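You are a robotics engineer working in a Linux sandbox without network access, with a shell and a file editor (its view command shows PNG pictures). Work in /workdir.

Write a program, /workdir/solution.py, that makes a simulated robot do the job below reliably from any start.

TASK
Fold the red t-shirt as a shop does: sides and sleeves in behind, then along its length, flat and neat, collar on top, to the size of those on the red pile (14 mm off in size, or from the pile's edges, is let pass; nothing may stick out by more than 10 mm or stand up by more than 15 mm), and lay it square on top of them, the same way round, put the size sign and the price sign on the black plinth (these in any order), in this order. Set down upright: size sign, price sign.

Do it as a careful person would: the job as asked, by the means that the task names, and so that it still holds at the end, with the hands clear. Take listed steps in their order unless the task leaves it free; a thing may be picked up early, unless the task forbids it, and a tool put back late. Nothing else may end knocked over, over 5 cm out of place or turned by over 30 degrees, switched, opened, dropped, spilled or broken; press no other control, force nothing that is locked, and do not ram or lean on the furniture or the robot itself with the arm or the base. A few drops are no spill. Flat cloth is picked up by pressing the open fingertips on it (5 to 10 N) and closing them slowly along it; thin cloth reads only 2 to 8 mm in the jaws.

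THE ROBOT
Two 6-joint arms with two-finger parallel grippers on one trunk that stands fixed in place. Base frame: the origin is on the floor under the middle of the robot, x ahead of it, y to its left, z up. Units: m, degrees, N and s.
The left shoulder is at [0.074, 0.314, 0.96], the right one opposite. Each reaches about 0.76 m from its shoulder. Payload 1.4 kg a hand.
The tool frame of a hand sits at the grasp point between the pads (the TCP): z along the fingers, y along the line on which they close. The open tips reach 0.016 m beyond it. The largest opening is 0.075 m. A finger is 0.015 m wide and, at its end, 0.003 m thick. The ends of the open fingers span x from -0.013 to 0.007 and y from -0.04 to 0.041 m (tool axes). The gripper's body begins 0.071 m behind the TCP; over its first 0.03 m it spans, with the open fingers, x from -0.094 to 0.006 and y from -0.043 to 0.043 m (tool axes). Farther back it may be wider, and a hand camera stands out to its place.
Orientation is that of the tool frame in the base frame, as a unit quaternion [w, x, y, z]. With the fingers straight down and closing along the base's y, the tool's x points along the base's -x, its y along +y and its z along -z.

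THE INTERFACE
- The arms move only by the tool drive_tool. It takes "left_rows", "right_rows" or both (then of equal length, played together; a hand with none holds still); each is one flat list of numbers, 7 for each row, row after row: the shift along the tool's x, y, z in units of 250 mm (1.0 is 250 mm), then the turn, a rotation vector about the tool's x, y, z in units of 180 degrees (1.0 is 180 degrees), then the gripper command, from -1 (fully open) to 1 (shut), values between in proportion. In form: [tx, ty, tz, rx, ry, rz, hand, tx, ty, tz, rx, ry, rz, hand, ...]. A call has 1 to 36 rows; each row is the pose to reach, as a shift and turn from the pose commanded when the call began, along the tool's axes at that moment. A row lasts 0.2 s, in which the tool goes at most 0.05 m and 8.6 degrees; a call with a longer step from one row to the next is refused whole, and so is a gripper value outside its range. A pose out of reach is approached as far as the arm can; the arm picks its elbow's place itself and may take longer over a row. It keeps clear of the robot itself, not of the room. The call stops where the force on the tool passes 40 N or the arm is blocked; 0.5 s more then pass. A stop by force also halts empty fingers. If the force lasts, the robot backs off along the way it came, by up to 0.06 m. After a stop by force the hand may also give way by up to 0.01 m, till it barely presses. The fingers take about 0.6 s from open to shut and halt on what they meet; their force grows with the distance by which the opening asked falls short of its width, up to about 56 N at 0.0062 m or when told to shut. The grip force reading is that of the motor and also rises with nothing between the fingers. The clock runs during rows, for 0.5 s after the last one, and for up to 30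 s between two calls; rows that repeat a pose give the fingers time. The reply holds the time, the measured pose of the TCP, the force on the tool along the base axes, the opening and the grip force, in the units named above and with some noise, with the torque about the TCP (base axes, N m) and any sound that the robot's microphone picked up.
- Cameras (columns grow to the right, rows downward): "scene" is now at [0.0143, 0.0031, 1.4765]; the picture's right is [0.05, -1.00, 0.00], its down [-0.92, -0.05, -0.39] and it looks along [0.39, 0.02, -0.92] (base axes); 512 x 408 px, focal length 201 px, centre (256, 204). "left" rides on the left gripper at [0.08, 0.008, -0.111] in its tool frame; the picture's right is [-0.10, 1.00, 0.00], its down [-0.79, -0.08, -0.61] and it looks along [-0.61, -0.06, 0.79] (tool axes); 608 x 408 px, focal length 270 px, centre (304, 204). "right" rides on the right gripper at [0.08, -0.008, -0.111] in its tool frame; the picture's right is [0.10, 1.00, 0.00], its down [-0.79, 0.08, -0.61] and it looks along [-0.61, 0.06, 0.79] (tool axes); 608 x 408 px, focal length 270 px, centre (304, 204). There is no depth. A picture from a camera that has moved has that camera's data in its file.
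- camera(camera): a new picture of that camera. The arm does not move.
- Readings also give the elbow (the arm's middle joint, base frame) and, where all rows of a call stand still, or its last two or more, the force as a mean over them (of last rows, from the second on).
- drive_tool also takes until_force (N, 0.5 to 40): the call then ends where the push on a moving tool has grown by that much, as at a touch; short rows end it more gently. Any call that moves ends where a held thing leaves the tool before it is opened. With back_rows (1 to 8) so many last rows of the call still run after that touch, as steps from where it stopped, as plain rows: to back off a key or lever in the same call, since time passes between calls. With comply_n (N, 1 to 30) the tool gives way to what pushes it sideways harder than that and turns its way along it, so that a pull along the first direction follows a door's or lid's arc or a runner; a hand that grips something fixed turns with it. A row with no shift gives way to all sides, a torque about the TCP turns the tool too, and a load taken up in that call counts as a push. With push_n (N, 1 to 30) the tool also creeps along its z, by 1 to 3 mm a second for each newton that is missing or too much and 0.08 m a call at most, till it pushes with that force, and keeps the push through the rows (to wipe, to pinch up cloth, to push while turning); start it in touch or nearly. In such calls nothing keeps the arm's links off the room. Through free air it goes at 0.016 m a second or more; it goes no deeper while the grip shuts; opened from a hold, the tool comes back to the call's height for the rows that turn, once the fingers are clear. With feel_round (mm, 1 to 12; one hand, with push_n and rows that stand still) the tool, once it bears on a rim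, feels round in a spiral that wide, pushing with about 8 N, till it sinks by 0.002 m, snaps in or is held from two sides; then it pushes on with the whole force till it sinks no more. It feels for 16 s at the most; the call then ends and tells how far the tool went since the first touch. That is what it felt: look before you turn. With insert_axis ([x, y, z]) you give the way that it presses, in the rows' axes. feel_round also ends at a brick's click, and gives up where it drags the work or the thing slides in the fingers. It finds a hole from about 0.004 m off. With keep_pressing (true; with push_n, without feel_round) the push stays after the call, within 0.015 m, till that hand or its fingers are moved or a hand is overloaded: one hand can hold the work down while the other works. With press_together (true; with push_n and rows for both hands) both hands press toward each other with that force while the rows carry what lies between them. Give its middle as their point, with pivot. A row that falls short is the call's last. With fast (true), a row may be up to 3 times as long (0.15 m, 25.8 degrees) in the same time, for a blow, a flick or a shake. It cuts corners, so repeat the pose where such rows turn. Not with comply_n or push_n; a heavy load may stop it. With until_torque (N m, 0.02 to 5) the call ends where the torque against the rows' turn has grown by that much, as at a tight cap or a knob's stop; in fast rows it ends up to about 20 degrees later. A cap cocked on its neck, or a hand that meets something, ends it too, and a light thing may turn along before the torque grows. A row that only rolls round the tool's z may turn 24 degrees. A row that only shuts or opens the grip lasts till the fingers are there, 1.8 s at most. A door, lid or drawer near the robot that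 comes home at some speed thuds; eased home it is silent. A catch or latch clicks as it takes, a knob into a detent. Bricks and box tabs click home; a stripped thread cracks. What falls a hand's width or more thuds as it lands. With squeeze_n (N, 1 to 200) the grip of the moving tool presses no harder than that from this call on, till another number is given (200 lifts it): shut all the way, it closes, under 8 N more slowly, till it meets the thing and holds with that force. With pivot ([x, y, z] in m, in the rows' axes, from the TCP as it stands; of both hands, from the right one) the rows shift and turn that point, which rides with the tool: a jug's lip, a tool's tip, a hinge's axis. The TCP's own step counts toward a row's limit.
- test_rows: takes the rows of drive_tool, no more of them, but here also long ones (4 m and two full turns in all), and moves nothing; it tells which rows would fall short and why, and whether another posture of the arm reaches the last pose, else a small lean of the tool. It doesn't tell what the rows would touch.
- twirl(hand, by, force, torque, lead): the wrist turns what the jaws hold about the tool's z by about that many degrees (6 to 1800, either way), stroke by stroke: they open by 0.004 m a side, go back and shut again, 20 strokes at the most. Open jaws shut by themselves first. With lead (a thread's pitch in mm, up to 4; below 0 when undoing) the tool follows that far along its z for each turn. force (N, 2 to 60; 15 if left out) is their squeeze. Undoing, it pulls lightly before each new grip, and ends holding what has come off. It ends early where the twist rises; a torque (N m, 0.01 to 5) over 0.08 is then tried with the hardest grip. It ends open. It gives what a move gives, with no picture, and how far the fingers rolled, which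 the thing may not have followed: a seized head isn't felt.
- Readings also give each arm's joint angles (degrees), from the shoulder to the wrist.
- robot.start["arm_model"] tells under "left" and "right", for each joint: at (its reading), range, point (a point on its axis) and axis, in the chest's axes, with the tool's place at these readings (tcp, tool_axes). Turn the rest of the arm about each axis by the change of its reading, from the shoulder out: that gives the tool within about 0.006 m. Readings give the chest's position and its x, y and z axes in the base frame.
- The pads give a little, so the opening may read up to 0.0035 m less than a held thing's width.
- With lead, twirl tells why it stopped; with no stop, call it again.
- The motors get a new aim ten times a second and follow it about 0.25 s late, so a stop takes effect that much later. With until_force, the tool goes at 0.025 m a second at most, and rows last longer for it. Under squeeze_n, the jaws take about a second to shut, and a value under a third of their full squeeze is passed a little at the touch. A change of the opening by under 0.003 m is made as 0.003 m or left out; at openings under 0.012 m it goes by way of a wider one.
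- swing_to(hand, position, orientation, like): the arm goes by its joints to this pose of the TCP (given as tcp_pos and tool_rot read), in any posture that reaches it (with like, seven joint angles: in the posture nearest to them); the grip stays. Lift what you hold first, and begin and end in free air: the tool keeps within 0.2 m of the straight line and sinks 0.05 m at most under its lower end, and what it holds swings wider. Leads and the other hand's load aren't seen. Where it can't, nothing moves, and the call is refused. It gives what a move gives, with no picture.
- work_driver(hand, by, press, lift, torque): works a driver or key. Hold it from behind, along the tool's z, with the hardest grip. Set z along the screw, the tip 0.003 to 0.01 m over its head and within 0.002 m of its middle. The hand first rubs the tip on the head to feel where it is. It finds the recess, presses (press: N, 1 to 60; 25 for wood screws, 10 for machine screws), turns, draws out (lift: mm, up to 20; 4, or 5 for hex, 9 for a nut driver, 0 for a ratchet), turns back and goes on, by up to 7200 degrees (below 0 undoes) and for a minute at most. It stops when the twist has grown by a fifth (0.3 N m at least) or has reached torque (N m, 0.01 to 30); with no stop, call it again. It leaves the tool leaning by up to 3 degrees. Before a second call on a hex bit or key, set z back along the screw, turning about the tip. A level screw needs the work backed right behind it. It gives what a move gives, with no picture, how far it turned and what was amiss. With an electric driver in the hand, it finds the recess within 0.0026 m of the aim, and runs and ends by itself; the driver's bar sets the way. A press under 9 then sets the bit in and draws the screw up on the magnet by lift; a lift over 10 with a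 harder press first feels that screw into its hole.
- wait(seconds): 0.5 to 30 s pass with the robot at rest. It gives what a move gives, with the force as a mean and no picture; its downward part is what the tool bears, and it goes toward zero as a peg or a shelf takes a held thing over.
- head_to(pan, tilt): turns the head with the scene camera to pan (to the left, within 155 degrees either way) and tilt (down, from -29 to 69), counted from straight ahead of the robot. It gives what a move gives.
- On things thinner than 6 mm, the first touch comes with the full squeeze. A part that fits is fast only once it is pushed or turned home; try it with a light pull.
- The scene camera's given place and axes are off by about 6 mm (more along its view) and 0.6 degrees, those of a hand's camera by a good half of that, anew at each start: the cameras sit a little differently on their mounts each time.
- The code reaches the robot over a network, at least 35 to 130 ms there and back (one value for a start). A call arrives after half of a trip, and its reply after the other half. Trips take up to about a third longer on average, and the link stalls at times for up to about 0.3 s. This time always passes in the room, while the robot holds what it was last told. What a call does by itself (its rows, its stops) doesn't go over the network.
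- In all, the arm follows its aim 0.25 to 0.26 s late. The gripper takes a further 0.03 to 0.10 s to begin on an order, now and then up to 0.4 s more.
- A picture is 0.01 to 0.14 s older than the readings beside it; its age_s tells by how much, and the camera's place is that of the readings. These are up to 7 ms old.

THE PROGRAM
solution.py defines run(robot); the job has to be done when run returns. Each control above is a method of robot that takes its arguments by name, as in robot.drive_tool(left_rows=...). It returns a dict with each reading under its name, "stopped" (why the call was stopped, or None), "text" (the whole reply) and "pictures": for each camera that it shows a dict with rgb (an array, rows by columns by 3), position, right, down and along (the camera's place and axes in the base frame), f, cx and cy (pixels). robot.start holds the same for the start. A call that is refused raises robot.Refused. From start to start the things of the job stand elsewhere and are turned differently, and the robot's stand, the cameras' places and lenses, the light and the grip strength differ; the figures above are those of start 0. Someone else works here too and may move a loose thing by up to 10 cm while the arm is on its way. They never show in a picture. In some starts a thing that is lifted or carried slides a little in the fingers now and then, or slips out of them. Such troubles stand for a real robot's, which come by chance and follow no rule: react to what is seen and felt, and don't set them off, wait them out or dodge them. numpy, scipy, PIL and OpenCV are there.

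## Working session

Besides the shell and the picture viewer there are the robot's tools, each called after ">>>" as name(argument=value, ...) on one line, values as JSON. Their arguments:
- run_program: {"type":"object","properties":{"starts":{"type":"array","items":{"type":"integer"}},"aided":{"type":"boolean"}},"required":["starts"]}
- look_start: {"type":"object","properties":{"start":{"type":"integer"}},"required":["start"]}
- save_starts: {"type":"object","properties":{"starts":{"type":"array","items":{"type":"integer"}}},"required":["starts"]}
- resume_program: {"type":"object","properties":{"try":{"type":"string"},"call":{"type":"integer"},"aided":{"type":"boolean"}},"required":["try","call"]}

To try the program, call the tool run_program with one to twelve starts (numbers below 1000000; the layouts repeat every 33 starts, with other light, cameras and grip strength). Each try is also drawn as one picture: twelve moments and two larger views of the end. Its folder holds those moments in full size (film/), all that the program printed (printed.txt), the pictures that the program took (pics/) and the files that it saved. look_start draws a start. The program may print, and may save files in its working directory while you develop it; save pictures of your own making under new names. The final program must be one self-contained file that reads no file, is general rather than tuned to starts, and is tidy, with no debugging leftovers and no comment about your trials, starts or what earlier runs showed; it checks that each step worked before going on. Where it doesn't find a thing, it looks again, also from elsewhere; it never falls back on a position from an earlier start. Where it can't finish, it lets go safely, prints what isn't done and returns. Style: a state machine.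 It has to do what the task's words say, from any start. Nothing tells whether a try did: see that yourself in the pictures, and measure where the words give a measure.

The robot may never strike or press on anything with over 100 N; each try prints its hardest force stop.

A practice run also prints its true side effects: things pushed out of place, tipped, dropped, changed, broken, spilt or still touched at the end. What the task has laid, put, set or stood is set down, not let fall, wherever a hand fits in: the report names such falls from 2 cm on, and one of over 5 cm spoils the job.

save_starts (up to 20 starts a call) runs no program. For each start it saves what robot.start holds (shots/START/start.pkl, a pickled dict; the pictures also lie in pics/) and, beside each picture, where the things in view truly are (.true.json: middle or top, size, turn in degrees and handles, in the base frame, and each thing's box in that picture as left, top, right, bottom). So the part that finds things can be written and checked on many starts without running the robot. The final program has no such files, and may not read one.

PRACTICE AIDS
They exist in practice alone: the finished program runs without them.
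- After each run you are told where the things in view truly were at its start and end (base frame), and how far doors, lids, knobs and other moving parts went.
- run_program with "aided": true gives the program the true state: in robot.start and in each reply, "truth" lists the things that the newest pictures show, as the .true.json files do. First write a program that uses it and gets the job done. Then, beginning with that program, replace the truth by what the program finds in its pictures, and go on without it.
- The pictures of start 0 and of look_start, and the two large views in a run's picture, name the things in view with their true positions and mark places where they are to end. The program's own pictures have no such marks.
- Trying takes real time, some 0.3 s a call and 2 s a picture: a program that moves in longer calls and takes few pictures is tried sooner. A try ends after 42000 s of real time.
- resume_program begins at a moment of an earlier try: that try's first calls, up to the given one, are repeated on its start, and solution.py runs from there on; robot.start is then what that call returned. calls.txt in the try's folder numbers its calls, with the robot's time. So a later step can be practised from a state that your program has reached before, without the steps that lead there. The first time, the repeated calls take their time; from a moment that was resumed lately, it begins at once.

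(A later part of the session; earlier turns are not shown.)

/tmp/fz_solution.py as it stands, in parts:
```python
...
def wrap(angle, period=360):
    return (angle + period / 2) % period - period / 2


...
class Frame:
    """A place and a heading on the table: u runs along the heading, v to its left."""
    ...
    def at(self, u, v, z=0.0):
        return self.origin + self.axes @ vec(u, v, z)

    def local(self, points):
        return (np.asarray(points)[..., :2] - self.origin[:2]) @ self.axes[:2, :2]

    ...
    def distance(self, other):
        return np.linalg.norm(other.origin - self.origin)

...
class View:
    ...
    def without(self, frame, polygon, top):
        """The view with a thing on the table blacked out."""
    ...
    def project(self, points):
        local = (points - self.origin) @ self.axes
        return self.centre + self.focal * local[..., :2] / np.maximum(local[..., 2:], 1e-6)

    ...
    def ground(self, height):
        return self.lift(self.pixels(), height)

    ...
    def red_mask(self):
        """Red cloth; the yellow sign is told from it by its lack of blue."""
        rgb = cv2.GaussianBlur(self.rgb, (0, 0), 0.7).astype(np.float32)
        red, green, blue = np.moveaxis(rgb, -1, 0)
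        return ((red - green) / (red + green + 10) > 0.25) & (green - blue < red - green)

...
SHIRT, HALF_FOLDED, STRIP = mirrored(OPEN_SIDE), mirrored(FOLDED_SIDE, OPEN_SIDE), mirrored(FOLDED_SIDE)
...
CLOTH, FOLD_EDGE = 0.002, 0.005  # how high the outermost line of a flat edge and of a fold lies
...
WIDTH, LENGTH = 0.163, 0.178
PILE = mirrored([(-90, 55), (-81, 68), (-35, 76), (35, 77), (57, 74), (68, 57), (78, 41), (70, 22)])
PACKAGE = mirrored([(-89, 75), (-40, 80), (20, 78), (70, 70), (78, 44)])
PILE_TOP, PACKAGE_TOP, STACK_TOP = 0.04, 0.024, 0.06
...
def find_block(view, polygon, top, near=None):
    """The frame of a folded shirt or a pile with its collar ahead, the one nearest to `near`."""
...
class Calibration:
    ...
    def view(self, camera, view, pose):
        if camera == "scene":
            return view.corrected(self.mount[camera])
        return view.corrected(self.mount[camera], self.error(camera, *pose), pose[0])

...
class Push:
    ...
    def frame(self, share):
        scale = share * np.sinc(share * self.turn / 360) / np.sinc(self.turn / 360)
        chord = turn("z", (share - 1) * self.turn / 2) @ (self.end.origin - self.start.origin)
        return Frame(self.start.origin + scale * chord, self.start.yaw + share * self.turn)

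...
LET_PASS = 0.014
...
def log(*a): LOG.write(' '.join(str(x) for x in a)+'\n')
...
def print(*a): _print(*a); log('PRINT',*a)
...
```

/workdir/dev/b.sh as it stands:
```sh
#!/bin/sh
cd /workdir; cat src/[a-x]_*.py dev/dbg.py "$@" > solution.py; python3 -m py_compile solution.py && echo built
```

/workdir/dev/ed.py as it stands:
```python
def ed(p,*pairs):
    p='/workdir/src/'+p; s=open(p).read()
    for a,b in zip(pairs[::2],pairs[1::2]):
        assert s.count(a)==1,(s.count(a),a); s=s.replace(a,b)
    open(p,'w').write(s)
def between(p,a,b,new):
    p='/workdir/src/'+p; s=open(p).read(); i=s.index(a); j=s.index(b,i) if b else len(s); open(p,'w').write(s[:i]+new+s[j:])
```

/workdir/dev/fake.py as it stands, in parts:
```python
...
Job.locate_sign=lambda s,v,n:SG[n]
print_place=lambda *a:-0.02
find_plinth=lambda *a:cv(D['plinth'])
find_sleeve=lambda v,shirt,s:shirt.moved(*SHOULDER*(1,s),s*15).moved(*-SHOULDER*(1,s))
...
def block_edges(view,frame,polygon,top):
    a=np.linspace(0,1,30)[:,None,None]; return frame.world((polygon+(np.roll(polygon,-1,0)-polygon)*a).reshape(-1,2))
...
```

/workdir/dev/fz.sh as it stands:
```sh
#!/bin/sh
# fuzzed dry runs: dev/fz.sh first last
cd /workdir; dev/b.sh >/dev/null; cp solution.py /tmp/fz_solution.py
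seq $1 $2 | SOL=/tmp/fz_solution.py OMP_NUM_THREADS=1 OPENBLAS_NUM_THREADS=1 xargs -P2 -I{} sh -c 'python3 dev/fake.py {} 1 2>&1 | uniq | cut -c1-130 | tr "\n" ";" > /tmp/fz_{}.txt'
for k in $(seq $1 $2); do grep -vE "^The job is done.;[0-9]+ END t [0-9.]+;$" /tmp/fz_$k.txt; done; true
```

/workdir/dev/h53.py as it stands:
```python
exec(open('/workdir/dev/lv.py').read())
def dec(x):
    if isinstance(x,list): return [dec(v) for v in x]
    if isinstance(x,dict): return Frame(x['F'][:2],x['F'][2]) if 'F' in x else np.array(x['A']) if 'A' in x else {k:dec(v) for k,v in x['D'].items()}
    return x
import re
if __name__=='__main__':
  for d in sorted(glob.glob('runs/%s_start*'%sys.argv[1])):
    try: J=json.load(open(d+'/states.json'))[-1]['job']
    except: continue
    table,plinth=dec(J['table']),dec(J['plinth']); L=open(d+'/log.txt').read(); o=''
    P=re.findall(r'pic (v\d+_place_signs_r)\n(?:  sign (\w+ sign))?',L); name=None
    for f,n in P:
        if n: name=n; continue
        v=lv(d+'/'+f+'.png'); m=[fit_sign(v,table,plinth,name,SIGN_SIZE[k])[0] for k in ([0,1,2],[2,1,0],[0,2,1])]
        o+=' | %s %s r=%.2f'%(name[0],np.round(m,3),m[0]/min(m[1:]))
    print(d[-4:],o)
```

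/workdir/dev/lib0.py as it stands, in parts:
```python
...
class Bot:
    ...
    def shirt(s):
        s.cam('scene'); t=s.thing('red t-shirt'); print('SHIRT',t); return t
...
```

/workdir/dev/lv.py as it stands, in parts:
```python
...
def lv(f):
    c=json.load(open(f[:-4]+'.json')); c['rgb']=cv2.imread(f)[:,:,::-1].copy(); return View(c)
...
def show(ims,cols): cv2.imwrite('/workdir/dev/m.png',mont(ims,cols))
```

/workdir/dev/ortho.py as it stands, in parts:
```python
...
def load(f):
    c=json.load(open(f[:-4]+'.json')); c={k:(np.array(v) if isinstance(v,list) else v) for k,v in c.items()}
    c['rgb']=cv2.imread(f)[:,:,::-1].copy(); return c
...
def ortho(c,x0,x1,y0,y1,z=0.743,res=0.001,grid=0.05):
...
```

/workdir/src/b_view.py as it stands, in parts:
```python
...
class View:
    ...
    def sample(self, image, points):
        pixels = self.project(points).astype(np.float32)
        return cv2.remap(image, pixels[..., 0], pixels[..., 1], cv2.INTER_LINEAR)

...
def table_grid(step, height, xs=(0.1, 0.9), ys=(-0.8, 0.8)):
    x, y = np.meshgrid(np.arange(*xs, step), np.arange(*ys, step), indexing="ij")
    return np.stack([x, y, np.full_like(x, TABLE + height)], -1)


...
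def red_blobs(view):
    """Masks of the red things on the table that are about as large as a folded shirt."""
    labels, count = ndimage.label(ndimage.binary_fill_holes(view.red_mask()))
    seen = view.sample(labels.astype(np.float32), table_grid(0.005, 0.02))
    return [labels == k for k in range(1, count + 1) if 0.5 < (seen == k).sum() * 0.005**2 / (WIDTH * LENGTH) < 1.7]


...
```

```bash
cd /workdir && cat dev/dbg.py dev/e26.py dev/h54.py dev/h55.py dev/lv.py; ls runs | tail -20
```

```text
# ======== development aids
import time, json, os, glob, traceback
np.set_printoptions(precision=4,suppress=True,linewidth=170)
T0=time.time()
LOG=open('log.txt','w',buffering=1)
def log(*a): LOG.write(' '.join(str(x) for x in a)+'\n')
_print=print
def print(*a): _print(*a); log('PRINT',*a)
_play=Arms.play
NC=[0]; TEXT=[]; LT=[0]; TRUTH={}
class Spy:
    def __init__(s,r): s.r=r
    def __getattr__(s,k):
        f=getattr(s.r,k)
        if k in('start','Refused'): return f
        def g(**kw):
            NC[0]+=1; r=f(**kw); LT[0]=r.get('t',LT[0])
            for t in r.get('truth') or []:
                n=t['name']+('' if 'folded' not in t['name'] else 'T' if t['centre'][2]>0.76 else 'B'); TRUTH[n]=t
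            if k=='drive_tool': TEXT.append(r['text'])
            return r
        return g
_init=Arms.__init__
def init(self,robot): _init(self,Spy(robot))
Arms.__init__=init
def play(self,rows,**o):
    TEXT.clear(); ok=_play(self,rows,**o); l=self.reading
    extra=[x[:250] for x in '\n'.join(TEXT).split('\n') if x and not x.startswith(('left_','right_','chest','head','t:','left joints','right joints'))]
    for hand,rr in rows.items():
        want=rr[-1][0]; tip,R=self.tip(hand)
        log(f"  #{NC[0]} t={l['t']} {hand[0]} n={len(rr)} tip={((tip-UP*TABLE)*1000).round(1)} d={((self.read_pose(hand)[0]-want)*1000).round(0)} z={R[:,2].round(2)} F={l[hand+'_force']} w={l[hand+'_gripper_width']*1000:.1f} gf={l[hand+'_finger_force']} wall={time.time()-T0:.0f}",o or '',extra or '','' if ok else 'NOTOK')
    return ok
Arms.play=play
NS=[0]; STATE=['']
def snap(arms,cam,name):
    v=arms.calibration.view(*arms.shot(cam)); keep(v,cam,name); return v
def keep(v,cam,name):
    NS[0]+=1; f='v%02d_%s_%s'%(NS[0],name,cam[0]); cv2.imwrite(f+'.png',v.rgb[:,:,::-1])
    json.dump(dict(position=v.origin.tolist(),right=v.axes[:,0].tolist(),down=v.axes[:,1].tolist(),along=v.axes[:,2].tolist(),f=v.focal,cx=v.centre[0]+.5,cy=v.centre[1]+.5),open(f+'.json','w'))
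    log('  pic',f)
Arms.look=lambda self,cam: snap(self,cam,STATE[0])
def fr(F): return '(%.4f %.4f %.1f)'%(F.origin[0],F.origin[1],F.yaw)
def number(): return int(os.getcwd().split('start')[-1])
def counter():
    try: k=int(open('/workdir/dev/counter').read())
    except Exception: k=0
    open('/workdir/dev/counter','w').write(str(k+1)); return k
def profile(view,shirt,name):
    l=shirt.local(view.lift(view.cloth_edges(),0.005)); out=[]
    for s in (1,-1):
        row=[]
        for u in (0.02,0.07,0.12,0.17,0.22,0.27,0.31):
            m=(np.abs(l[:,0]-u)<0.012)&(l[:,1]*s>0.04)&(l[:,1]*s<0.16)
            row.append(np.median(l[m,1]*s)*1000 if m.sum()>2 else np.nan)
        out.append(row)
    out=np.array(out); f=lambda r:' '.join('%4.0f'%x for x in r)
    log('  PROF %-14s'%name,'L',f(out[0]),'| R',f(out[1]),'| W',f(out.sum(0)))
def overhead(arms,hand,point,dist=0.33):
    best=None
    for yaw in range(-120,121,15):
      for tilt in range(-10,46,5):
        rot=attitude(yaw,tilt); ray=rot@unit(vec(-0.42,0,0.9)); cam=point-ray*dist; pos=cam-rot@HAND_CAMERA
        P=Posture(hand,pos,rot)
        if P.reachable(0.022) and np.all(np.abs(P.joints)<(135,107,163,79,70,108)) and (best is None or ray[2]<best[0]): best=(ray[2],pos+rot@TIP,rot)
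    arms.travel(hand,best[1],best[2],FULL_OPEN)
def measure(arms,F,name,hand='right',z=0.0,side=True,dist=0.33):
    overhead(arms,hand,F.at(0,0,z),dist)
    v=snap(arms,hand,name+'top'); l=F.local(v.lift(v.cloth_edges(),z+0.01)); l=l[np.abs(l).max(1)<0.125]
    if len(l)>5: log('MEAS',name,fr(F),'u',np.percentile(l[:,0]*1000,(0.3,99.7)).round(),'v',np.percentile(l[:,1]*1000,(0.3,99.7)).round(),'size',np.diff(np.percentile(l*1000,(0.3,99.7),axis=0),axis=0).round())
    if side:
        a=bearing(F.origin-arm_base(hand)); t=F.at(0,0,z+0.08)-turn("z",a)[:,0]*0.15; arms.travel(hand,t,lean_to_reach(hand,t,attitude(a,45)),FULL_OPEN); snap(arms,hand,name+'side')
    arms.park(hand)
def truths(tag):
    for n,t in TRUTH.items():
        if n=='red t-shirt': log('  TRUE',tag,'shirt',t['centre'],'top',t['top_z'],'own',t['own_corners'][:2],'neck',t['neck'])
        elif 'folded' in n and tag in('line_up','fetch_pile','stack','return_pile','place_signs','end'): log('  TRUE',tag,n[-1],t['centre'],t['yaw'],t['tilt'])
        elif 'sign' in n and tag in('clear_room','place_signs','end'): log('  TRUE',tag,n,t['centre'],t['yaw'],t['tilt'])
def enc(x):
    if isinstance(x,Frame): return dict(F=[*x.origin[:2],x.yaw])
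    if isinstance(x,np.ndarray): return dict(A=x.tolist())
    if isinstance(x,dict): return dict(D={k:enc(v) for k,v in x.items()})
    if isinstance(x,(list,tuple)): return [enc(v) for v in x]
    return x.item() if isinstance(x,np.generic) else x
def dec(x):
    if isinstance(x,list): return [dec(v) for v in x]
    if isinstance(x,dict): return Frame(x['F'][:2],x['F'][2]) if 'F' in x else np.array(x['A']) if 'A' in x else {k:dec(v) for k,v in x['D'].items()}
    return x
SAVED=[]; BEFORE={}; STOP=[None]; FIRST=[None]
class Stop(Exception): pass
def traced(name,f):
    def g(self):
        if FIRST[0]: first=FIRST.pop(); FIRST.append(None); return getattr(self,first)
        STATE[0]=name; a=self.arms
        SAVED.append(dict(t=LT[0],call=NC[0],state=name,job={k:enc(v) for k,v in self.__dict__.items() if k not in('robot','arms','visits')},cal=enc(a.calibration.__dict__),aim=enc(a.aim),opening=a.opening)); json.dump(SAVED,open('states.json','w'))
        log('STATE',name,'call',NC[0],'t',LT[0],'shirt',self.shirt and fr(self.shirt),'pile',self.pile and fr(self.pile))
        if name in BEFORE: BEFORE[name](self)
        if STOP[0]==name: raise Stop()
        try: return f(self)
        except Failed: log(traceback.format_exc(limit=-3)); raise
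        finally: truths(name)
    g.__name__=name; return g
_src=open('/workdir/src/g_job.py').read()
import re as _re
for _n in _re.findall(r'def (\w+)\(self\):',_src[_src.index('--- states'):]):
    if not _n.startswith('find_'): setattr(Job,_n,traced(_n,getattr(Job,_n)))
_fs=Job.find_shirt
def _find_shirt(self,*a,**k):
    v=_fs(self,*a,**k); log('  found',fr(self.shirt)); profile(v,self.shirt,STATE[0]); return v
Job.find_shirt=_find_shirt
_fp=Job.find_package
def _find_package(self):
    want=self.shirt; v=_fp(self); l=self.shirt.local(block_edges(v,self.shirt,PACKAGE,0.024)); log('  package',fr(self.shirt),'want',fr(want),'size',(np.ptp(l,axis=0)*1000).round()); return v
Job.find_package=_find_package
_fsl=find_sleeve
def find_sleeve(view,shirt,sign):
    f=_fsl(view,shirt,sign); log('  sleeve swing %.1f'%(sign*(f.yaw-shirt.yaw))); return f
_ls=Job.locate_sign
def _locate(self,view,name):
    b=_ls(self,view,name); t=TRUTH.get(name); log('  sign',name,fr(b.frame),b.base,t and (((b.frame.origin-t['centre'])[:2]*1000).round(),round(wrap(b.frame.yaw-t['yaw'],180)))); return b
Job.locate_sign=_locate
_ms=move_sign
def move_sign(arms,sign,grip,goal,route):
    log('  MOVE',grip.hand,'heading',grip.heading,'tilt',grip.tilt,fr(sign.frame),'->',fr(goal.frame),len(route)); return _ms(arms,sign,grip,goal,route)
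_pp=plan_push
def plan_push(pile,goal,stances,blocks):
    push,(h,o,p)=r=_pp(pile,goal,stances,blocks); truths('fetch_pile'); log('  PUSH',h,'open %.0f'%(o*1000),'z',p[2][1][:,2].round(2),fr(push.start),'->',fr(push.end),'goal',fr(goal),'offset %.0f'%(push.offset*1000)); return r
def setup(job): pass
def run(robot):
    job=Job(robot); t=robot.start['t']
    if t>1:
        for f in sorted(glob.glob('/workdir/runs/*_start%d/states.json'%number()),reverse=True):
            s=[s for s in json.load(open(f)) if abs(s['t']-t)<0.06]
            if s: break
        s=s[0]; log('resumed',f,s['state']); job.__dict__.update({k:dec(v) for k,v in s['job'].items()}); job.arms.calibration.__dict__.update(dec(s['cal']))
        job.arms.aim={h:tuple(p) for h,p in dec(s['aim']).items()}; job.arms.opening=s['opening']; FIRST[0]=s['state']; NC[0]=s['call']+1
    setup(job)
    try: job.run()
    except Stop: pass
    except Exception: log('CRASH',traceback.format_exc()); _print('CRASH')
    log('END t',LT[0])
def stereo(arms,F,name,hand='right',z=0.045):
    overhead(arms,hand,F.at(0,0,z),0.27); log('STEREO',name,fr(F),z); snap(arms,hand,name+'A')
    t,r=arms.target(hand); d=unit((arm_base(hand)-t)*(1,1,0))
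    arms.move(hand,t+0.05*d); arms.robot.wait(seconds=0.5); snap(arms,hand,name+'B')
    log('TOP',name,TRUTH.get('red t-shirt',{}).get('top_z'),TRUTH.get('red t-shirt',{}).get('centre'))
def setup(job):
    def laid(j):
        if not getattr(j,'judged',0): j.judged=1; measure(j.arms,j.pile,'laid',z=0.045,side=False); truths('end')
    def fin(j):
        if j.judged==1: j.judged=2; measure(j.arms,j.pile,'final',z=0.045); truths('end')
    BEFORE['return_pile']=laid; BEFORE['place_signs']=fin
    BEFORE['stack']=lambda j: measure(j.arms,j.shirt,'pk',hand='left',side=False)
__name__='x'
exec(open('/workdir/dev/h53.py').read())
for d in sorted(glob.glob('runs/%s_start*'%sys.argv[1])):
    try: S=json.load(open(d+'/states.json'))
    except: continue
    a=[s for s in S if s['state']=='flatten']; b=[s for s in S if s['state']=='place_signs']
    if not a or not b: continue
    o=''
    for pile,f in ((dec(a[0]['job']['pile']),sorted(glob.glob(d+'/v*_flatten_s.png'))),(dec(b[0]['job']['pile']),sorted(glob.glob(d+'/v*_return_pile_s.png')))):
        if not f: continue
        e=block_edges(lv(f[-1]),pile,PILE,STACK_TOP); o+=' %s'%((np.percentile(np.abs(pile.local(e)),98,axis=0)-(LENGTH/2,WIDTH/2))*1000).round()
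    print(d[-4:],o,end=' |')
__name__='x'
exec(open('/workdir/dev/h53.py').read())
import ast
R=[]
for d in sorted(sum((glob.glob('runs/%s_start*'%a) for a in sys.argv[1:]),[])):
    try: L=open(d+'/log.txt').read()
    except: continue
    j=L.find('STATE flatten'); i=L.rfind('STATE stack',0,j)
    if j<0: continue
    rows=[r for r in L[i:j].split('\n') if r.startswith('  #')]
    P=lambda r:(np.array(re.search(r'tip=\[(.*?)\]',r)[1].split(),float),np.array(re.search(r'z=\[(.*?)\]',r)[1].split(),float),float(re.search(r' w=(\S+)',r)[1]))
    o=[P(r) for r in rows[-8:]]
    pin=[P(r) for r in rows if ' n=10 ' in r and P(r)[0][2]<15][-2:]
    m=re.search(r'pile \((\S+) (\S+) (\S+)\)',L[j:]); pile=Frame((float(m[1]),float(m[2])),float(m[3]))
    m=re.search(r'package \((\S+) (\S+) (\S+)\)',L[i:]); pk=Frame((float(m[1]),float(m[2])),float(m[3]))
    T=re.findall(r'TRUE stack T (\[.*?\]) (\S+)',L)[-1]; T=Frame(ast.literal_eval(T[0]),float(T[1])+90)
    s=re.search(r'TRUE flatten shirt (\[.*?\]) top (\S+) own (\[\[.*?\]\]) neck (\[.*?\])',L); neck=np.array(ast.literal_eval(s[4])); c=np.array(ast.literal_eval(s[1]))
    v=lv(sorted(glob.glob(d+'/v*_flatten_s.png')+glob.glob(d+'/v*_return_pile_s.png'))[0]); b=[b for b in red_blobs(v)][0]
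    pr=pile.local(v.lift(v.pixels()[b&~v.red_mask()],STACK_TOP).mean(0))*1000
    print(d[5:8],d[-4:],'pinchz %4.1f %4.1f'%(pin[0][0][2],pin[1][0][2]),'held %2.0f %2.0f'%tuple(1000*pk.local(p[0]/1000)[0] for p in pin),'w %4.1f %4.1f'%(o[0][2],o[1][2]),'rel %4.1f %4.1f end %4.1f %4.1f'%tuple(o[k][0][2] for k in (2,3,4,5)),'cos %.2f'%-o[4][1][2],'| mid %3.0f neck %3.0f z %3.0f print %3.0f top %s'%(T.local(c)[0]*1000,T.local(neck)[0]*1000,neck[2]*1000-780,pr[0],s[2]))
import json,glob,os,sys
src=''.join(open(f).read() for f in sorted(glob.glob('/workdir/src/[a-x]_*.py')))
exec(src)
np.set_printoptions(precision=4,suppress=True,linewidth=170)
def lv(f):
    c=json.load(open(f[:-4]+'.json')); c['rgb']=cv2.imread(f)[:,:,::-1].copy(); return View(c)
def fr(F): return '(%.4f %.4f %.1f)'%(F.origin[0],F.origin[1],F.yaw)
def ortho(view,F,z,half=0.13,res=0.0007,pts=(),polys=()):
    n=int(2*half/res); a=half-np.arange(n)*res; U,V=np.meshgrid(a,a,indexing='ij')
    P=F.origin+np.stack([U,V,np.full_like(U,z)],-1)@F.axes.T
    im=view.sample(view.rgb[:,:,::-1].copy(),P)
    px=lambda l:np.round((half-np.asarray(l)[...,::-1])/res).astype(np.int32)
    for p in polys: cv2.polylines(im,[px(p)],True,(255,255,0),1)
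    for p in pts: cv2.circle(im,tuple(map(int,px(p))),1,(0,255,0),-1)
    return im
sys.path.insert(0,'/workdir/dev')
from mont import mont
def show(ims,cols): cv2.imwrite('/workdir/dev/m.png',mont(ims,cols))
060_start2233
060_start2234
060_start2236
060_start2237
060_start2240
060_start2242
061_start2135
061_start2200
061_start2203
061_start2230
061_start2244
061_start2245
061_start2246
061_start2247
061_start2249
061_start2250
061_start2251
061_start2253
062_start2251
063_start2251
```

```bash
cd /workdir && cat dev/h53.py && python3 - <<'E'
s=open('dev/fake.py').read()
if 'print_place' not in s:
    s=s.replace("find_plinth=lambda","print_place=lambda *a:-0.02\nfind_plinth=lambda")
    open('dev/fake.py','w').write(s)
E
cat > dev/h56.py <<'E'
__name__='x'
exec(open('/workdir/dev/h53.py').read())
for d in sorted(sum((glob.glob('runs/%s_start*'%a) for a in sys.argv[1:]),[])):
    try: S=json.load(open(d+'/states.json'))
    except: continue
    a=[s for s in S if s['state']=='flatten']
    if not a: continue
    pile=dec(a[0]['job']['pile']); f=sorted(glob.glob(d+'/v*_flatten_s.png'))
    if not f: continue
    v=lv(f[-1]); beyond=np.abs(pile.local(block_edges(v,pile,PILE,STACK_TOP)))-(LENGTH/2,WIDTH/2)
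    o='%s beyond %.3f print %4.0f |'%(d[5:],(beyond>LET_PASS).sum()/len(beyond),1000*print_place(v,pile,STACK_TOP))
    for s,g in zip([s for s in S if s['state']=='return_pile'],sorted(glob.glob(d+'/v*_return_pile_s.png'))):
        try: F=find_block(lv(g),PILE,STACK_TOP,dec(s['job']['pile'])); o+=' %4.0f'%(1000*print_place(lv(g),F,STACK_TOP))
        except Failed: o+=' FAIL'
    o+=' | bare'
    for s,g in zip([s for s in S if s['state']=='fetch_pile'],sorted(glob.glob(d+'/v*_fetch_pile_s.png'))):
        w=lv(g).without(dec(s['job']['shirt']),PACKAGE*1.05,PACKAGE_TOP)
        try: F=find_block(w,PILE,PILE_TOP,dec(s['job']['pile'])); o+=' %4.0f'%(1000*print_place(w,F,PILE_TOP))
        except Failed: o+=' FAIL'
    o+=' | pk'
    for s,g in zip([s for s in S if s['state']=='line_up'][:1],sorted(glob.glob(d+'/v*_line_up_s.png'))):
        w=lv(g).without(dec(s['job']['pile']),PILE*1.05,PILE_TOP)
        try: F=find_block(w,PACKAGE,PACKAGE_TOP,dec(s['job']['shirt'])); o+=' %4.0f'%(1000*print_place(w,F,PACKAGE_TOP))
        except Failed: o+=' FAIL'
    s=[s for s in S if s['state']=='clear_room']; g=sorted(glob.glob(d+'/v*_survey_s.png'))
    if s and g:
        w=lv(g[-1]).without(dec(s[0]['job']['shirt']),SHIRT,CLOTH)
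        try: F=find_block(w,PILE,PILE_TOP); o+=' | survey %4.0f'%(1000*print_place(w,F,PILE_TOP))
        except Failed: o+=' FAIL'
    print(o)
E
python3 dev/h56.py 060 061 063
```

```text
exec(open('/workdir/dev/lv.py').read())
def dec(x):
    if isinstance(x,list): return [dec(v) for v in x]
    if isinstance(x,dict): return Frame(x['F'][:2],x['F'][2]) if 'F' in x else np.array(x['A']) if 'A' in x else {k:dec(v) for k,v in x['D'].items()}
    return x
import re
if __name__=='__main__':
  for d in sorted(glob.glob('runs/%s_start*'%sys.argv[1])):
    try: J=json.load(open(d+'/states.json'))[-1]['job']
    except: continue
    table,plinth=dec(J['table']),dec(J['plinth']); L=open(d+'/log.txt').read(); o=''
    P=re.findall(r'pic (v\d+_place_signs_r)\n(?:  sign (\w+ sign))?',L); name=None
    for f,n in P:
        if n: name=n; continue
        v=lv(d+'/'+f+'.png'); m=[fit_sign(v,table,plinth,name,SIGN_SIZE[k])[0] for k in ([0,1,2],[2,1,0],[0,2,1])]
        o+=' | %s %s r=%.2f'%(name[0],np.round(m,3),m[0]/min(m[1:]))
    print(d[-4:],o)
060_start2215 beyond 0.000 print  -25 |  -23  -24 | bare  -34  -36 | pk  -29 | survey  -34
060_start2219 beyond 0.000 print  -11 |  -12  -14  -13  -16  -19 | bare  -36  -33  -35  -35  -35 | pk  -22 | survey  -35
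060_start2224 beyond 0.000 print  -23 |  -24  -24  -23 | bare  -33  -35  -36 | pk  -33 | survey  -33
060_start2225 beyond 0.000 print  -22 |  -22  -22  -22 | bare  -34  -34  -37  -37 | pk  -28 | survey  -33
060_start2230 beyond 0.000 print  -22 |  -19  -24  -24  -22  -21  -23  -22  -26 | bare  -35  -32  -31  -31  -32 | pk  -26 | survey  -35
060_start2231 beyond 0.000 print  -15 |  -16  -15  -14  -13 | bare  -33  -31  -32  -34 | pk  -24 | survey  -33
060_start2233 beyond 0.000 print  -19 |  -16  -17  -19  -20  -19 | bare  -37  -38  -36  -36 | pk  -28 | survey  -37
060_start2234 beyond 0.000 print  -25 |  -23  -24  -25  -25 | bare  -35  -36  -37  -37 | pk  -29 | survey  -35
060_start2236 beyond 0.000 print   -4 |   -7   -6   -5   -4   -6  -11 | bare  -34  -34  -34 | pk  -21 | survey  -35
060_start2237 beyond 0.000 print  -22 |  -21  -21  -21  -21 | bare  -35  -37  -36  -37 | pk  -28 | survey  -35
060_start2240 beyond 0.000 print  -17 |  -17  -18  -16  -16 | bare  -34  -35  -37  -36 | pk  -27 | survey  -34
060_start2242 beyond 0.000 print  -20 |  -20  -18  -19 | bare  -37  -38  -37 | pk  -26 | survey  -37
061_start2135 beyond 0.000 print  -23 |  -21  -21  -21  -21 | bare  -35  -34  -34  -35 | pk  -30 | survey  -35
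061_start2200 beyond 0.000 print  -25 |  -21  -21  -23  -22 | bare  -36  -36  -34  -34 | pk  -28 | survey  -36
061_start2203 beyond 0.000 print  -22 |  -19  -19  -19 | bare  -36  -35  -35 | pk  -29 | survey  -36
061_start2230 beyond 0.000 print  -11 |  -13  -12  -15  -16  -12  -13 | bare  -35  -34  -34  -34  -34 | pk  -25 | survey  -35
061_start2244 beyond 0.000 print  -17 |  -18  -20 | bare  -35  -35  -36 | pk  -31 | survey  -35
061_start2245 beyond 0.000 print  -24 |  -22  -23  -23 | bare  -34  -35  -35 | pk  -29 | survey  -34
061_start2246 beyond 0.000 print  -17 |  -20  -18  -18 | bare  -35  -38  -38 | pk  -27 | survey  -36
061_start2247 beyond 0.000 print  -20 |  -18  -18  -19 | bare  -34  -35  -38 | pk  -26 | survey  -34
061_start2249 beyond 0.000 print  -19 |  -19  -19  -19 | bare  -35  -37  -38 | pk  -27 | survey  -36
061_start2250 beyond 0.000 print  -18 |  -18  -18  -18 | bare  -33  -35  -36 | pk  -26 | survey  -33
061_start2251 beyond 0.000 print  inf | FAIL FAIL FAIL FAIL | bare  -33  -34  -35  -36 | pk  -25 | survey  -33
061_start2253 beyond 0.000 print  -17 |  -18  -18  -18 | bare  -34  -34  -35 | pk  -25 | survey  -34
```

```bash
cd /workdir && time (dev/fz.sh 0 19 | cut -c1-300 | head -3)
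```

```text
real	1m17.632s
user	2m25.470s
sys	0m1.311s
```

```bash
cd /workdir && cat > /tmp/t.py <<'E'
__name__='x'
exec(open('/workdir/dev/h53.py').read())
ims=[]
for d in ('runs/061_start2251','runs/060_start2236','runs/060_start2219','runs/061_start2245'):
    S=json.load(open(d+'/states.json')); a=[s for s in S if s['state']=='flatten']
    pile=dec(a[0]['job']['pile']); v=lv(sorted(glob.glob(d+'/v*_flatten_s.png'))[-1])
    ims.append(ortho(v,pile,STACK_TOP,polys=[PILE]))
    v=lv(sorted(glob.glob(d+'/v*_laidtop_r.png'))[-1]); ims.append(ortho(v,pile,STACK_TOP,polys=[PILE]))
show(ims,4)
E
python3 /tmp/t.py
```

```text
(no output)
```

View /workdir/dev/m.png

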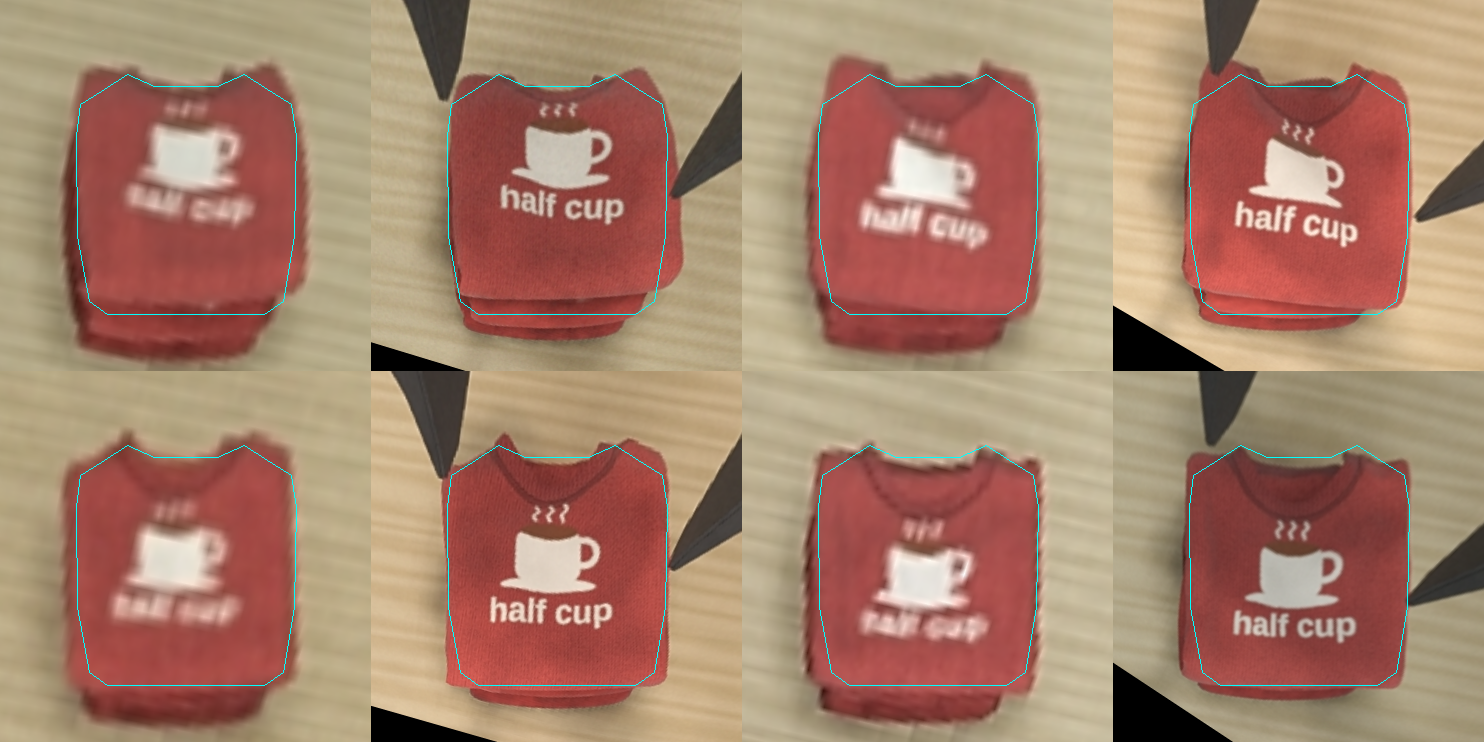

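```bash
cd /workdir && cat > /tmp/t.py <<'E'
__name__='x'
exec(open('/workdir/dev/h53.py').read())
d='runs/061_start2251'
S=json.load(open(d+'/states.json')); a=[s for s in S if s['state']=='flatten']
pile=dec(a[0]['job']['pile']); v=lv(sorted(glob.glob(d+'/v*_flatten_s.png'))[-1])
red=v.red_mask(); h=ndimage.binary_fill_holes(red)&~red; print(red.sum(),h.sum())
c=v.project(pile.at(0,0,0.06)).astype(int); w=(slice(c[1]-40,c[1]+40),slice(c[0]-40,c[0]+40))
show([cv2.resize(x,None,fx=6,fy=6,interpolation=cv2.INTER_NEAREST) for x in (v.rgb[w][:,:,::-1].copy(),np.dstack([red[w]*255]*3).astype(np.uint8),np.dstack([h[w]*255]*3).astype(np.uint8))],3)
l=pile.local(v.ground(STACK_TOP)[h]); print(l.shape,l.mean(0), print_place(v,pile,STACK_TOP))
E
python3 /tmp/t.py
```

```text
1267 0
(0, 2) [nan nan] inf/tmp/t.py:9: RuntimeWarning: Mean of empty slice.
  l=pile.local(v.ground(STACK_TOP)[h]); print(l.shape,l.mean(0), print_place(v,pile,STACK_TOP))
numpy/_core/_methods.py:136: RuntimeWarning: invalid value encountered in divide
  ret = um.true_divide(
```

View /workdir/dev/m.png

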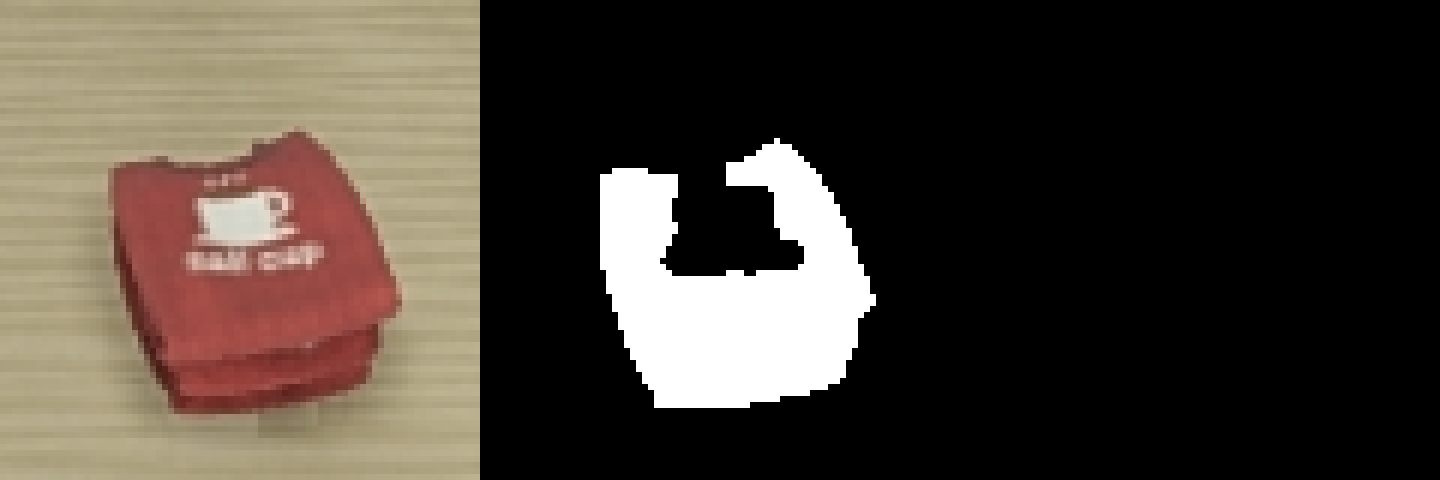

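```bash
cd /workdir && rm -rf old/src063 && cp -r src old/src063 && python3 - <<'E'
exec(open('/workdir/dev/ed.py').read())
between('b_view.py','def red_blobs(view):','def block_edges(','''def red_blobs(view):
    """Solid masks of the red things on the table that are about as large as a folded shirt."""
    contours = cv2.findContours(view.red_mask().astype(np.uint8), cv2.RETR_EXTERNAL, cv2.CHAIN_APPROX_NONE)[0]
    blobs = [cv2.fillConvexPoly(np.zeros(view.rgb.shape[:2], np.float32), cv2.convexHull(contour), 1)
             for contour in contours if len(contour) > 60]
    grid = table_grid(0.005, 0.02)
    return [blob for blob in blobs if 0.5 < view.sample(blob, grid).sum() * 0.005**2 / (WIDTH * LENGTH) < 1.9]


''')
between('b_view.py','def print_place(','def find_block(','''def print_place(view, frame, top):
    """How far ahead of a folded shirt's middle its print lies: below zero if the collar is ahead."""
    us, vs = np.meshgrid(np.arange(-0.078, 0.063, 0.002), np.arange(-0.05, 0.051, 0.002))
    places = frame.origin + np.dstack([us, vs, np.full_like(us, top)]) @ frame.axes.T
    printed = view.sample(view.red_mask().astype(np.float32), places) < 0.5
    return us[printed].mean() if printed.mean() > 0.05 else np.inf


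''')
E
sed -n '/^def red_blobs/,/^def find_block/p' src/b_view.py | head -40; cat dev/ed.py; python3 dev/h56.py 060 061 063
cat > /tmp/t.py <<'E'
__name__='x'
exec(open('/workdir/dev/h53.py').read())
O={}; exec(''.join(open(f).read() for f in sorted(glob.glob('/workdir/old/src063/[a-x]_*.py'))),O)
R=[];A=[]
for d in sorted(glob.glob('runs/05[5-9]_start*')+glob.glob('runs/06*_start*')):
    try: S=json.load(open(d+'/states.json'))
    except: continue
    jobs=[]
    for st in ('return_pile','fetch_pile'):
        for s,g in zip([s for s in S if s['state']==st],sorted(glob.glob(d+'/v*_%s_s.png'%st))):
            v=lv(g); pile=dec(s['job']['pile'])
            jobs.append((g,v,PILE,STACK_TOP,pile) if st=='return_pile' else (g,v.without(dec(s['job']['shirt']),PACKAGE*1.05,PACKAGE_TOP),PILE,PILE_TOP,pile))
    for st in ('line_up','stack'):
        for s,g in zip([s for s in S if s['state']==st][:1],sorted(glob.glob(d+'/v*_%s_s.png'%st))):
            jobs.append((g,lv(g).without(dec(s['job']['pile']),PILE*1.05,PILE_TOP),PACKAGE,PACKAGE_TOP,dec(s['job']['shirt'])))
    for g,v,*a in jobs:
        r=[]
        for f in (find_block,O['find_block']):
            try: r.append(f(v,*a))
            except Exception as e: r.append(None)
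        A+=[v.sample(b,table_grid(0.005,0.02)).sum()*25e-6/WIDTH/LENGTH for b in red_blobs(v)]
        if None in r: print(g,[x is not None for x in r]); continue
        R.append((r[0].distance(r[1])*1000,r[0].yaw-r[1].yaw))
        if R[-1][0]>1 or abs(R[-1][1])>1: print(g,np.round(R[-1],1))
print(len(R),np.abs(R).mean(0),min(A),max(A))
E
python3 /tmp/t.py
```

```text
def red_blobs(view):
    """Solid masks of the red things on the table that are about as large as a folded shirt."""
    contours = cv2.findContours(view.red_mask().astype(np.uint8), cv2.RETR_EXTERNAL, cv2.CHAIN_APPROX_NONE)[0]
    blobs = [cv2.fillConvexPoly(np.zeros(view.rgb.shape[:2], np.float32), cv2.convexHull(contour), 1)
             for contour in contours if len(contour) > 60]
    grid = table_grid(0.005, 0.02)
    return [blob for blob in blobs if 0.5 < view.sample(blob, grid).sum() * 0.005**2 / (WIDTH * LENGTH) < 1.9]


def block_edges(view, frame, polygon, top):
    """The border of a rounded block; on the sides that face the camera it is the foot, on the others the top."""
    pixels = view.cloth_edges()
    local = frame.local(view.lift(pixels, top / 2))
    _, normals, distance = polygon_offsets(local, polygon)
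    facing = ((frame.local(view.origin) - local) * normals).sum(1) > 0
    return view.lift(pixels, np.where(facing, 0.008, top - 0.008)[:, None])[distance < 0.03]


def print_place(view, frame, top):
    """How far ahead of a folded shirt's middle its print lies: below zero if the collar is ahead."""
    us, vs = np.meshgrid(np.arange(-0.078, 0.063, 0.002), np.arange(-0.05, 0.051, 0.002))
    places = frame.origin + np.dstack([us, vs, np.full_like(us, top)]) @ frame.axes.T
    printed = view.sample(view.red_mask().astype(np.float32), places) < 0.5
    return us[printed].mean() if printed.mean() > 0.05 else np.inf


def find_block(view, polygon, top, near=None):
def ed(p,*pairs):
    p='/workdir/src/'+p; s=open(p).read()
    for a,b in zip(pairs[::2],pairs[1::2]):
        assert s.count(a)==1,(s.count(a),a); s=s.replace(a,b)
    open(p,'w').write(s)
def between(p,a,b,new):
    p='/workdir/src/'+p; s=open(p).read(); i=s.index(a); j=s.index(b,i) if b else len(s); open(p,'w').write(s[:i]+new+s[j:])
060_start2215 beyond 0.000 print  -12 |  -13  -16 | bare  -33  -33 | pk  -24 | survey  -32
060_start2219 beyond 0.000 print  -10 |  -12  -12  -12  -13  -12 | bare  -30  -30  -34  -32  -34 | pk  -17 | survey  -29
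060_start2224 beyond 0.000 print  -21 |  -21  -19  -18 | bare  -29  -30  -32 | pk  -28 | survey  -29
060_start2225 beyond 0.000 print  -20 |  -19  -20  -19 | bare  -32  -31  -33  -35 | pk  -22 | survey  -32
060_start2230 beyond 0.000 print  -19 |  -18  -23  -17  -16  -16  -13  -16    6 | bare  -34  -29  -30  -30  -30 | pk  -19 | survey  -34
060_start2231 beyond 0.000 print  -13 |  -14  -13  -13  -12 | bare  -28  -29  -29  -31 | pk  -18 | survey  -29
060_start2233 beyond 0.000 print  -15 |  -15  -15  -17  -16  -15 | bare  -35  -35  -35  -35 | pk  -17 | survey  -35
060_start2234 beyond 0.000 print  -21 |  -21  -20  -19  -18 | bare  -33  -35  -35  -36 | pk  -27 | survey  -33
060_start2236 beyond 0.000 print   -3 |   -7  -11   -6   -6   -7  -10 | bare  -33  -32  -33 | pk  -19 | survey  -34
060_start2237 beyond 0.000 print  -19 |  -19  -19  -16  -14 | bare  -33  -35  -35  -36 | pk  -24 | survey  -34
060_start2240 beyond 0.000 print  -15 |  -16  -16  -12  -11 | bare  -31  -32  -35  -35 | pk  -16 | survey  -32
060_start2242 beyond 0.000 print  -18 |  -18  -17  -16 | bare  -34  -37  -36 | pk  -19 | survey  -34
061_start2135 beyond 0.000 print  -21 |  -20  -20  -18  -17 | bare  -32  -33  -33  -34 | pk  -20 | survey  -31
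061_start2200 beyond 0.000 print  -19 |  -19  -18  -18  -18 | bare  -34  -33  -33  -33 | pk  -12 | survey  -34
061_start2203 beyond 0.000 print  -19 |  -17  -17  -16 | bare  -36  -34  -34 | pk  -22 | survey  -35
061_start2230 beyond 0.000 print  -10 |  -12  -11  -12  -13  -11  -11 | bare  -34  -30  -32  -32  -33 | pk  -23 | survey  -34
061_start2244 beyond 0.000 print  -16 |  -17  -15 | bare  -33  -33  -35 | pk  -25 | survey  -32
061_start2245 beyond 0.000 print  -21 |  -20  -20  -18 | bare  -32  -33  -34 | pk  -21 | survey  -31
061_start2246 beyond 0.000 print  -16 |  -19  -18  -16 | bare  -34  -37  -37 | pk  -27 | survey  -34
061_start2247 beyond 0.000 print  -15 |  -14  -15  -14 | bare  -33  -32  -35 | pk  -19 | survey  -32
061_start2249 beyond 0.000 print  -17 |  -17  -16  -14 | bare  -34  -35  -35 | pk  -17 | survey  -34
061_start2250 beyond 0.000 print  -16 |  -16  -16  -15 | bare  -31  -33  -34 | pk  -19 | survey  -31
061_start2251 beyond 0.000 print   13 |   11   11   11   11 | bare  -30  -30  -31  -33 | pk  -19 | survey  -30
061_start2253 beyond 0.000 print  -16 |  -17  -17  -17 | bare  -32  -33  -34 | pk  -19 | survey  -32
runs/055_start2151/v38_return_pile_s.png [1.  2.3]
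runs/055_start2164/v42_return_pile_s.png [ 2.5 -2.5]
runs/056_start2203/v46_return_pile_s.png [2.7 0.2]
runs/056_start2206/v44_return_pile_s.png [1.9 2.6]
runs/056_start2206/v45_return_pile_s.png [1.6 1.5]
runs/060_start2215/v37_return_pile_s.png [12.  12.9]
runs/060_start2219/v44_return_pile_s.png [1.1 0.3]
runs/060_start2219/v46_return_pile_s.png [ 1.2 -0.6]
runs/060_start2219/v47_return_pile_s.png [ 2.6 -0.4]
runs/060_start2219/v48_return_pile_s.png [3.8 3.4]
runs/060_start2225/v43_return_pile_s.png [2.3 0.4]
runs/060_start2230/v46_return_pile_s.png [20.5 24.7]
runs/060_start2230/v49_return_pile_s.png [118.2  -4.1]
runs/060_start2231/v43_return_pile_s.png [6.2 0.9]
runs/060_start2231/v44_return_pile_s.png [13.6  0.3]
runs/060_start2236/v40_return_pile_s.png [ 1.5 -0.4]
runs/060_start2236/v41_return_pile_s.png [ 7.1 -5.1]
runs/060_start2236/v42_return_pile_s.png [7.8 0.5]
runs/060_start2236/v43_return_pile_s.png [7.7 1.1]
runs/060_start2236/v44_return_pile_s.png [9.2 1.5]
runs/061_start2135/v41_return_pile_s.png [0.4 1.2]
runs/061_start2230/v47_return_pile_s.png [ 1.7 -2.9]
runs/061_start2244/v38_return_pile_s.png [1.2 1.1]
runs/061_start2246/v36_return_pile_s.png [2.1 2. ]
runs/061_start2250/v42_return_pile_s.png [0.6 1. ]
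runs/061_start2251/v41_return_pile_s.png [True, False]
runs/061_start2251/v42_return_pile_s.png [True, False]
runs/061_start2251/v43_return_pile_s.png [True, False]
runs/061_start2251/v44_return_pile_s.png [True, False]
426 [0.5977 0.2357] 0.7773507 1.7643672
```

```bash
cd /workdir && cat > dev/h57.py <<'E'
__name__='x'
exec(open('/workdir/dev/h53.py').read())
import ast
O={}; exec(''.join(open(f).read() for f in sorted(glob.glob('/workdir/old/src063/[a-x]_*.py'))),O)
C=[]
for d in sorted(glob.glob('runs/05[5-9]_start*')+glob.glob('runs/06*_start*')):
    try: S=json.load(open(d+'/states.json')); L=open(d+'/log.txt').read()
    except: continue
    if d.endswith('060_start2230'): continue
    def truth(g):
        i=L.index('pic '+os.path.basename(g)[:-4]); m=re.search(r'TRUE \w+ T (\[.*?\]) (\S+)',L[i:]); return m and Frame(ast.literal_eval(m[1]),float(m[2])+90)
    off=[]
    for s,g in zip([s for s in S if s['state']=='fetch_pile'],sorted(glob.glob(d+'/v*_fetch_pile_s.png'))):
        F=O['find_block'](lv(g).without(dec(s['job']['shirt']),PACKAGE*1.05,PACKAGE_TOP),PILE,PILE_TOP,dec(s['job']['pile'])); T=truth(g)
        if T: off.append((T.origin[1],*(F.origin-T.origin)[:2],F.yaw-T.yaw))
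    if not off: continue
    off=np.array(sorted(off))
    for s,g in zip([s for s in S if s['state']=='return_pile'],sorted(glob.glob(d+'/v*_return_pile_s.png'))):
        T=truth(g)
        if T: o=[np.interp(T.origin[1],off[:,0],off[:,k]) for k in (1,2,3)]; C.append((g,lv(g),dec(s['job']['pile']),Frame(T.origin[:2]+o[:2],T.yaw+o[2])))
def ev(name,f,lim=(14,7)):
    E=[]
    for g,v,near,T in C:
        try: F=f(v,PILE,STACK_TOP,near)
        except Exception as e: print('  fail',g[5:18],g[-21:-18]); continue
        E.append((*((F.origin-T.origin)[:2]*1000),wrap(F.yaw-T.yaw)))
        if np.hypot(*E[-1][:2])>lim[0] or abs(E[-1][2])>lim[1]: print('  ',g[5:18],g[-21:-18],np.round(E[-1]))
    E=np.array(E); print(name,len(E),'mean',E.mean(0).round(1),'sd',E.std(0).round(1),'max',np.abs(E).max(0).round(1))
E
cat > /tmp/t.py <<'E'
exec(open('/workdir/dev/h57.py').read())
ev('old',O['find_block']); ev('hull',find_block)
E
python3 /tmp/t.py
```

```text
   056_start2193 v41 [-1. -4.  7.]
   056_start2203 v46 [ -2. -18. -89.]
  fail 061_start2251 v41
  fail 061_start2251 v42
  fail 061_start2251 v43
  fail 061_start2251 v44
old 163 mean [ 0.6 -2.4  1.6] sd [2.4 2.9 7.4] max [ 7.9 17.9 89.1]
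   056_start2193 v41 [-1. -4.  7.]
   056_start2203 v46 [  1. -18. -89.]
   056_start2206 v45 [  8. -11.   7.]
   060_start2215 v37 [  3. -14.  14.]
   060_start2231 v44 [ 13. -10.   6.]
hull 167 mean [ 1.  -2.7  1.7] sd [2.8 3.1 7.4] max [12.5 17.6 89. ]
```

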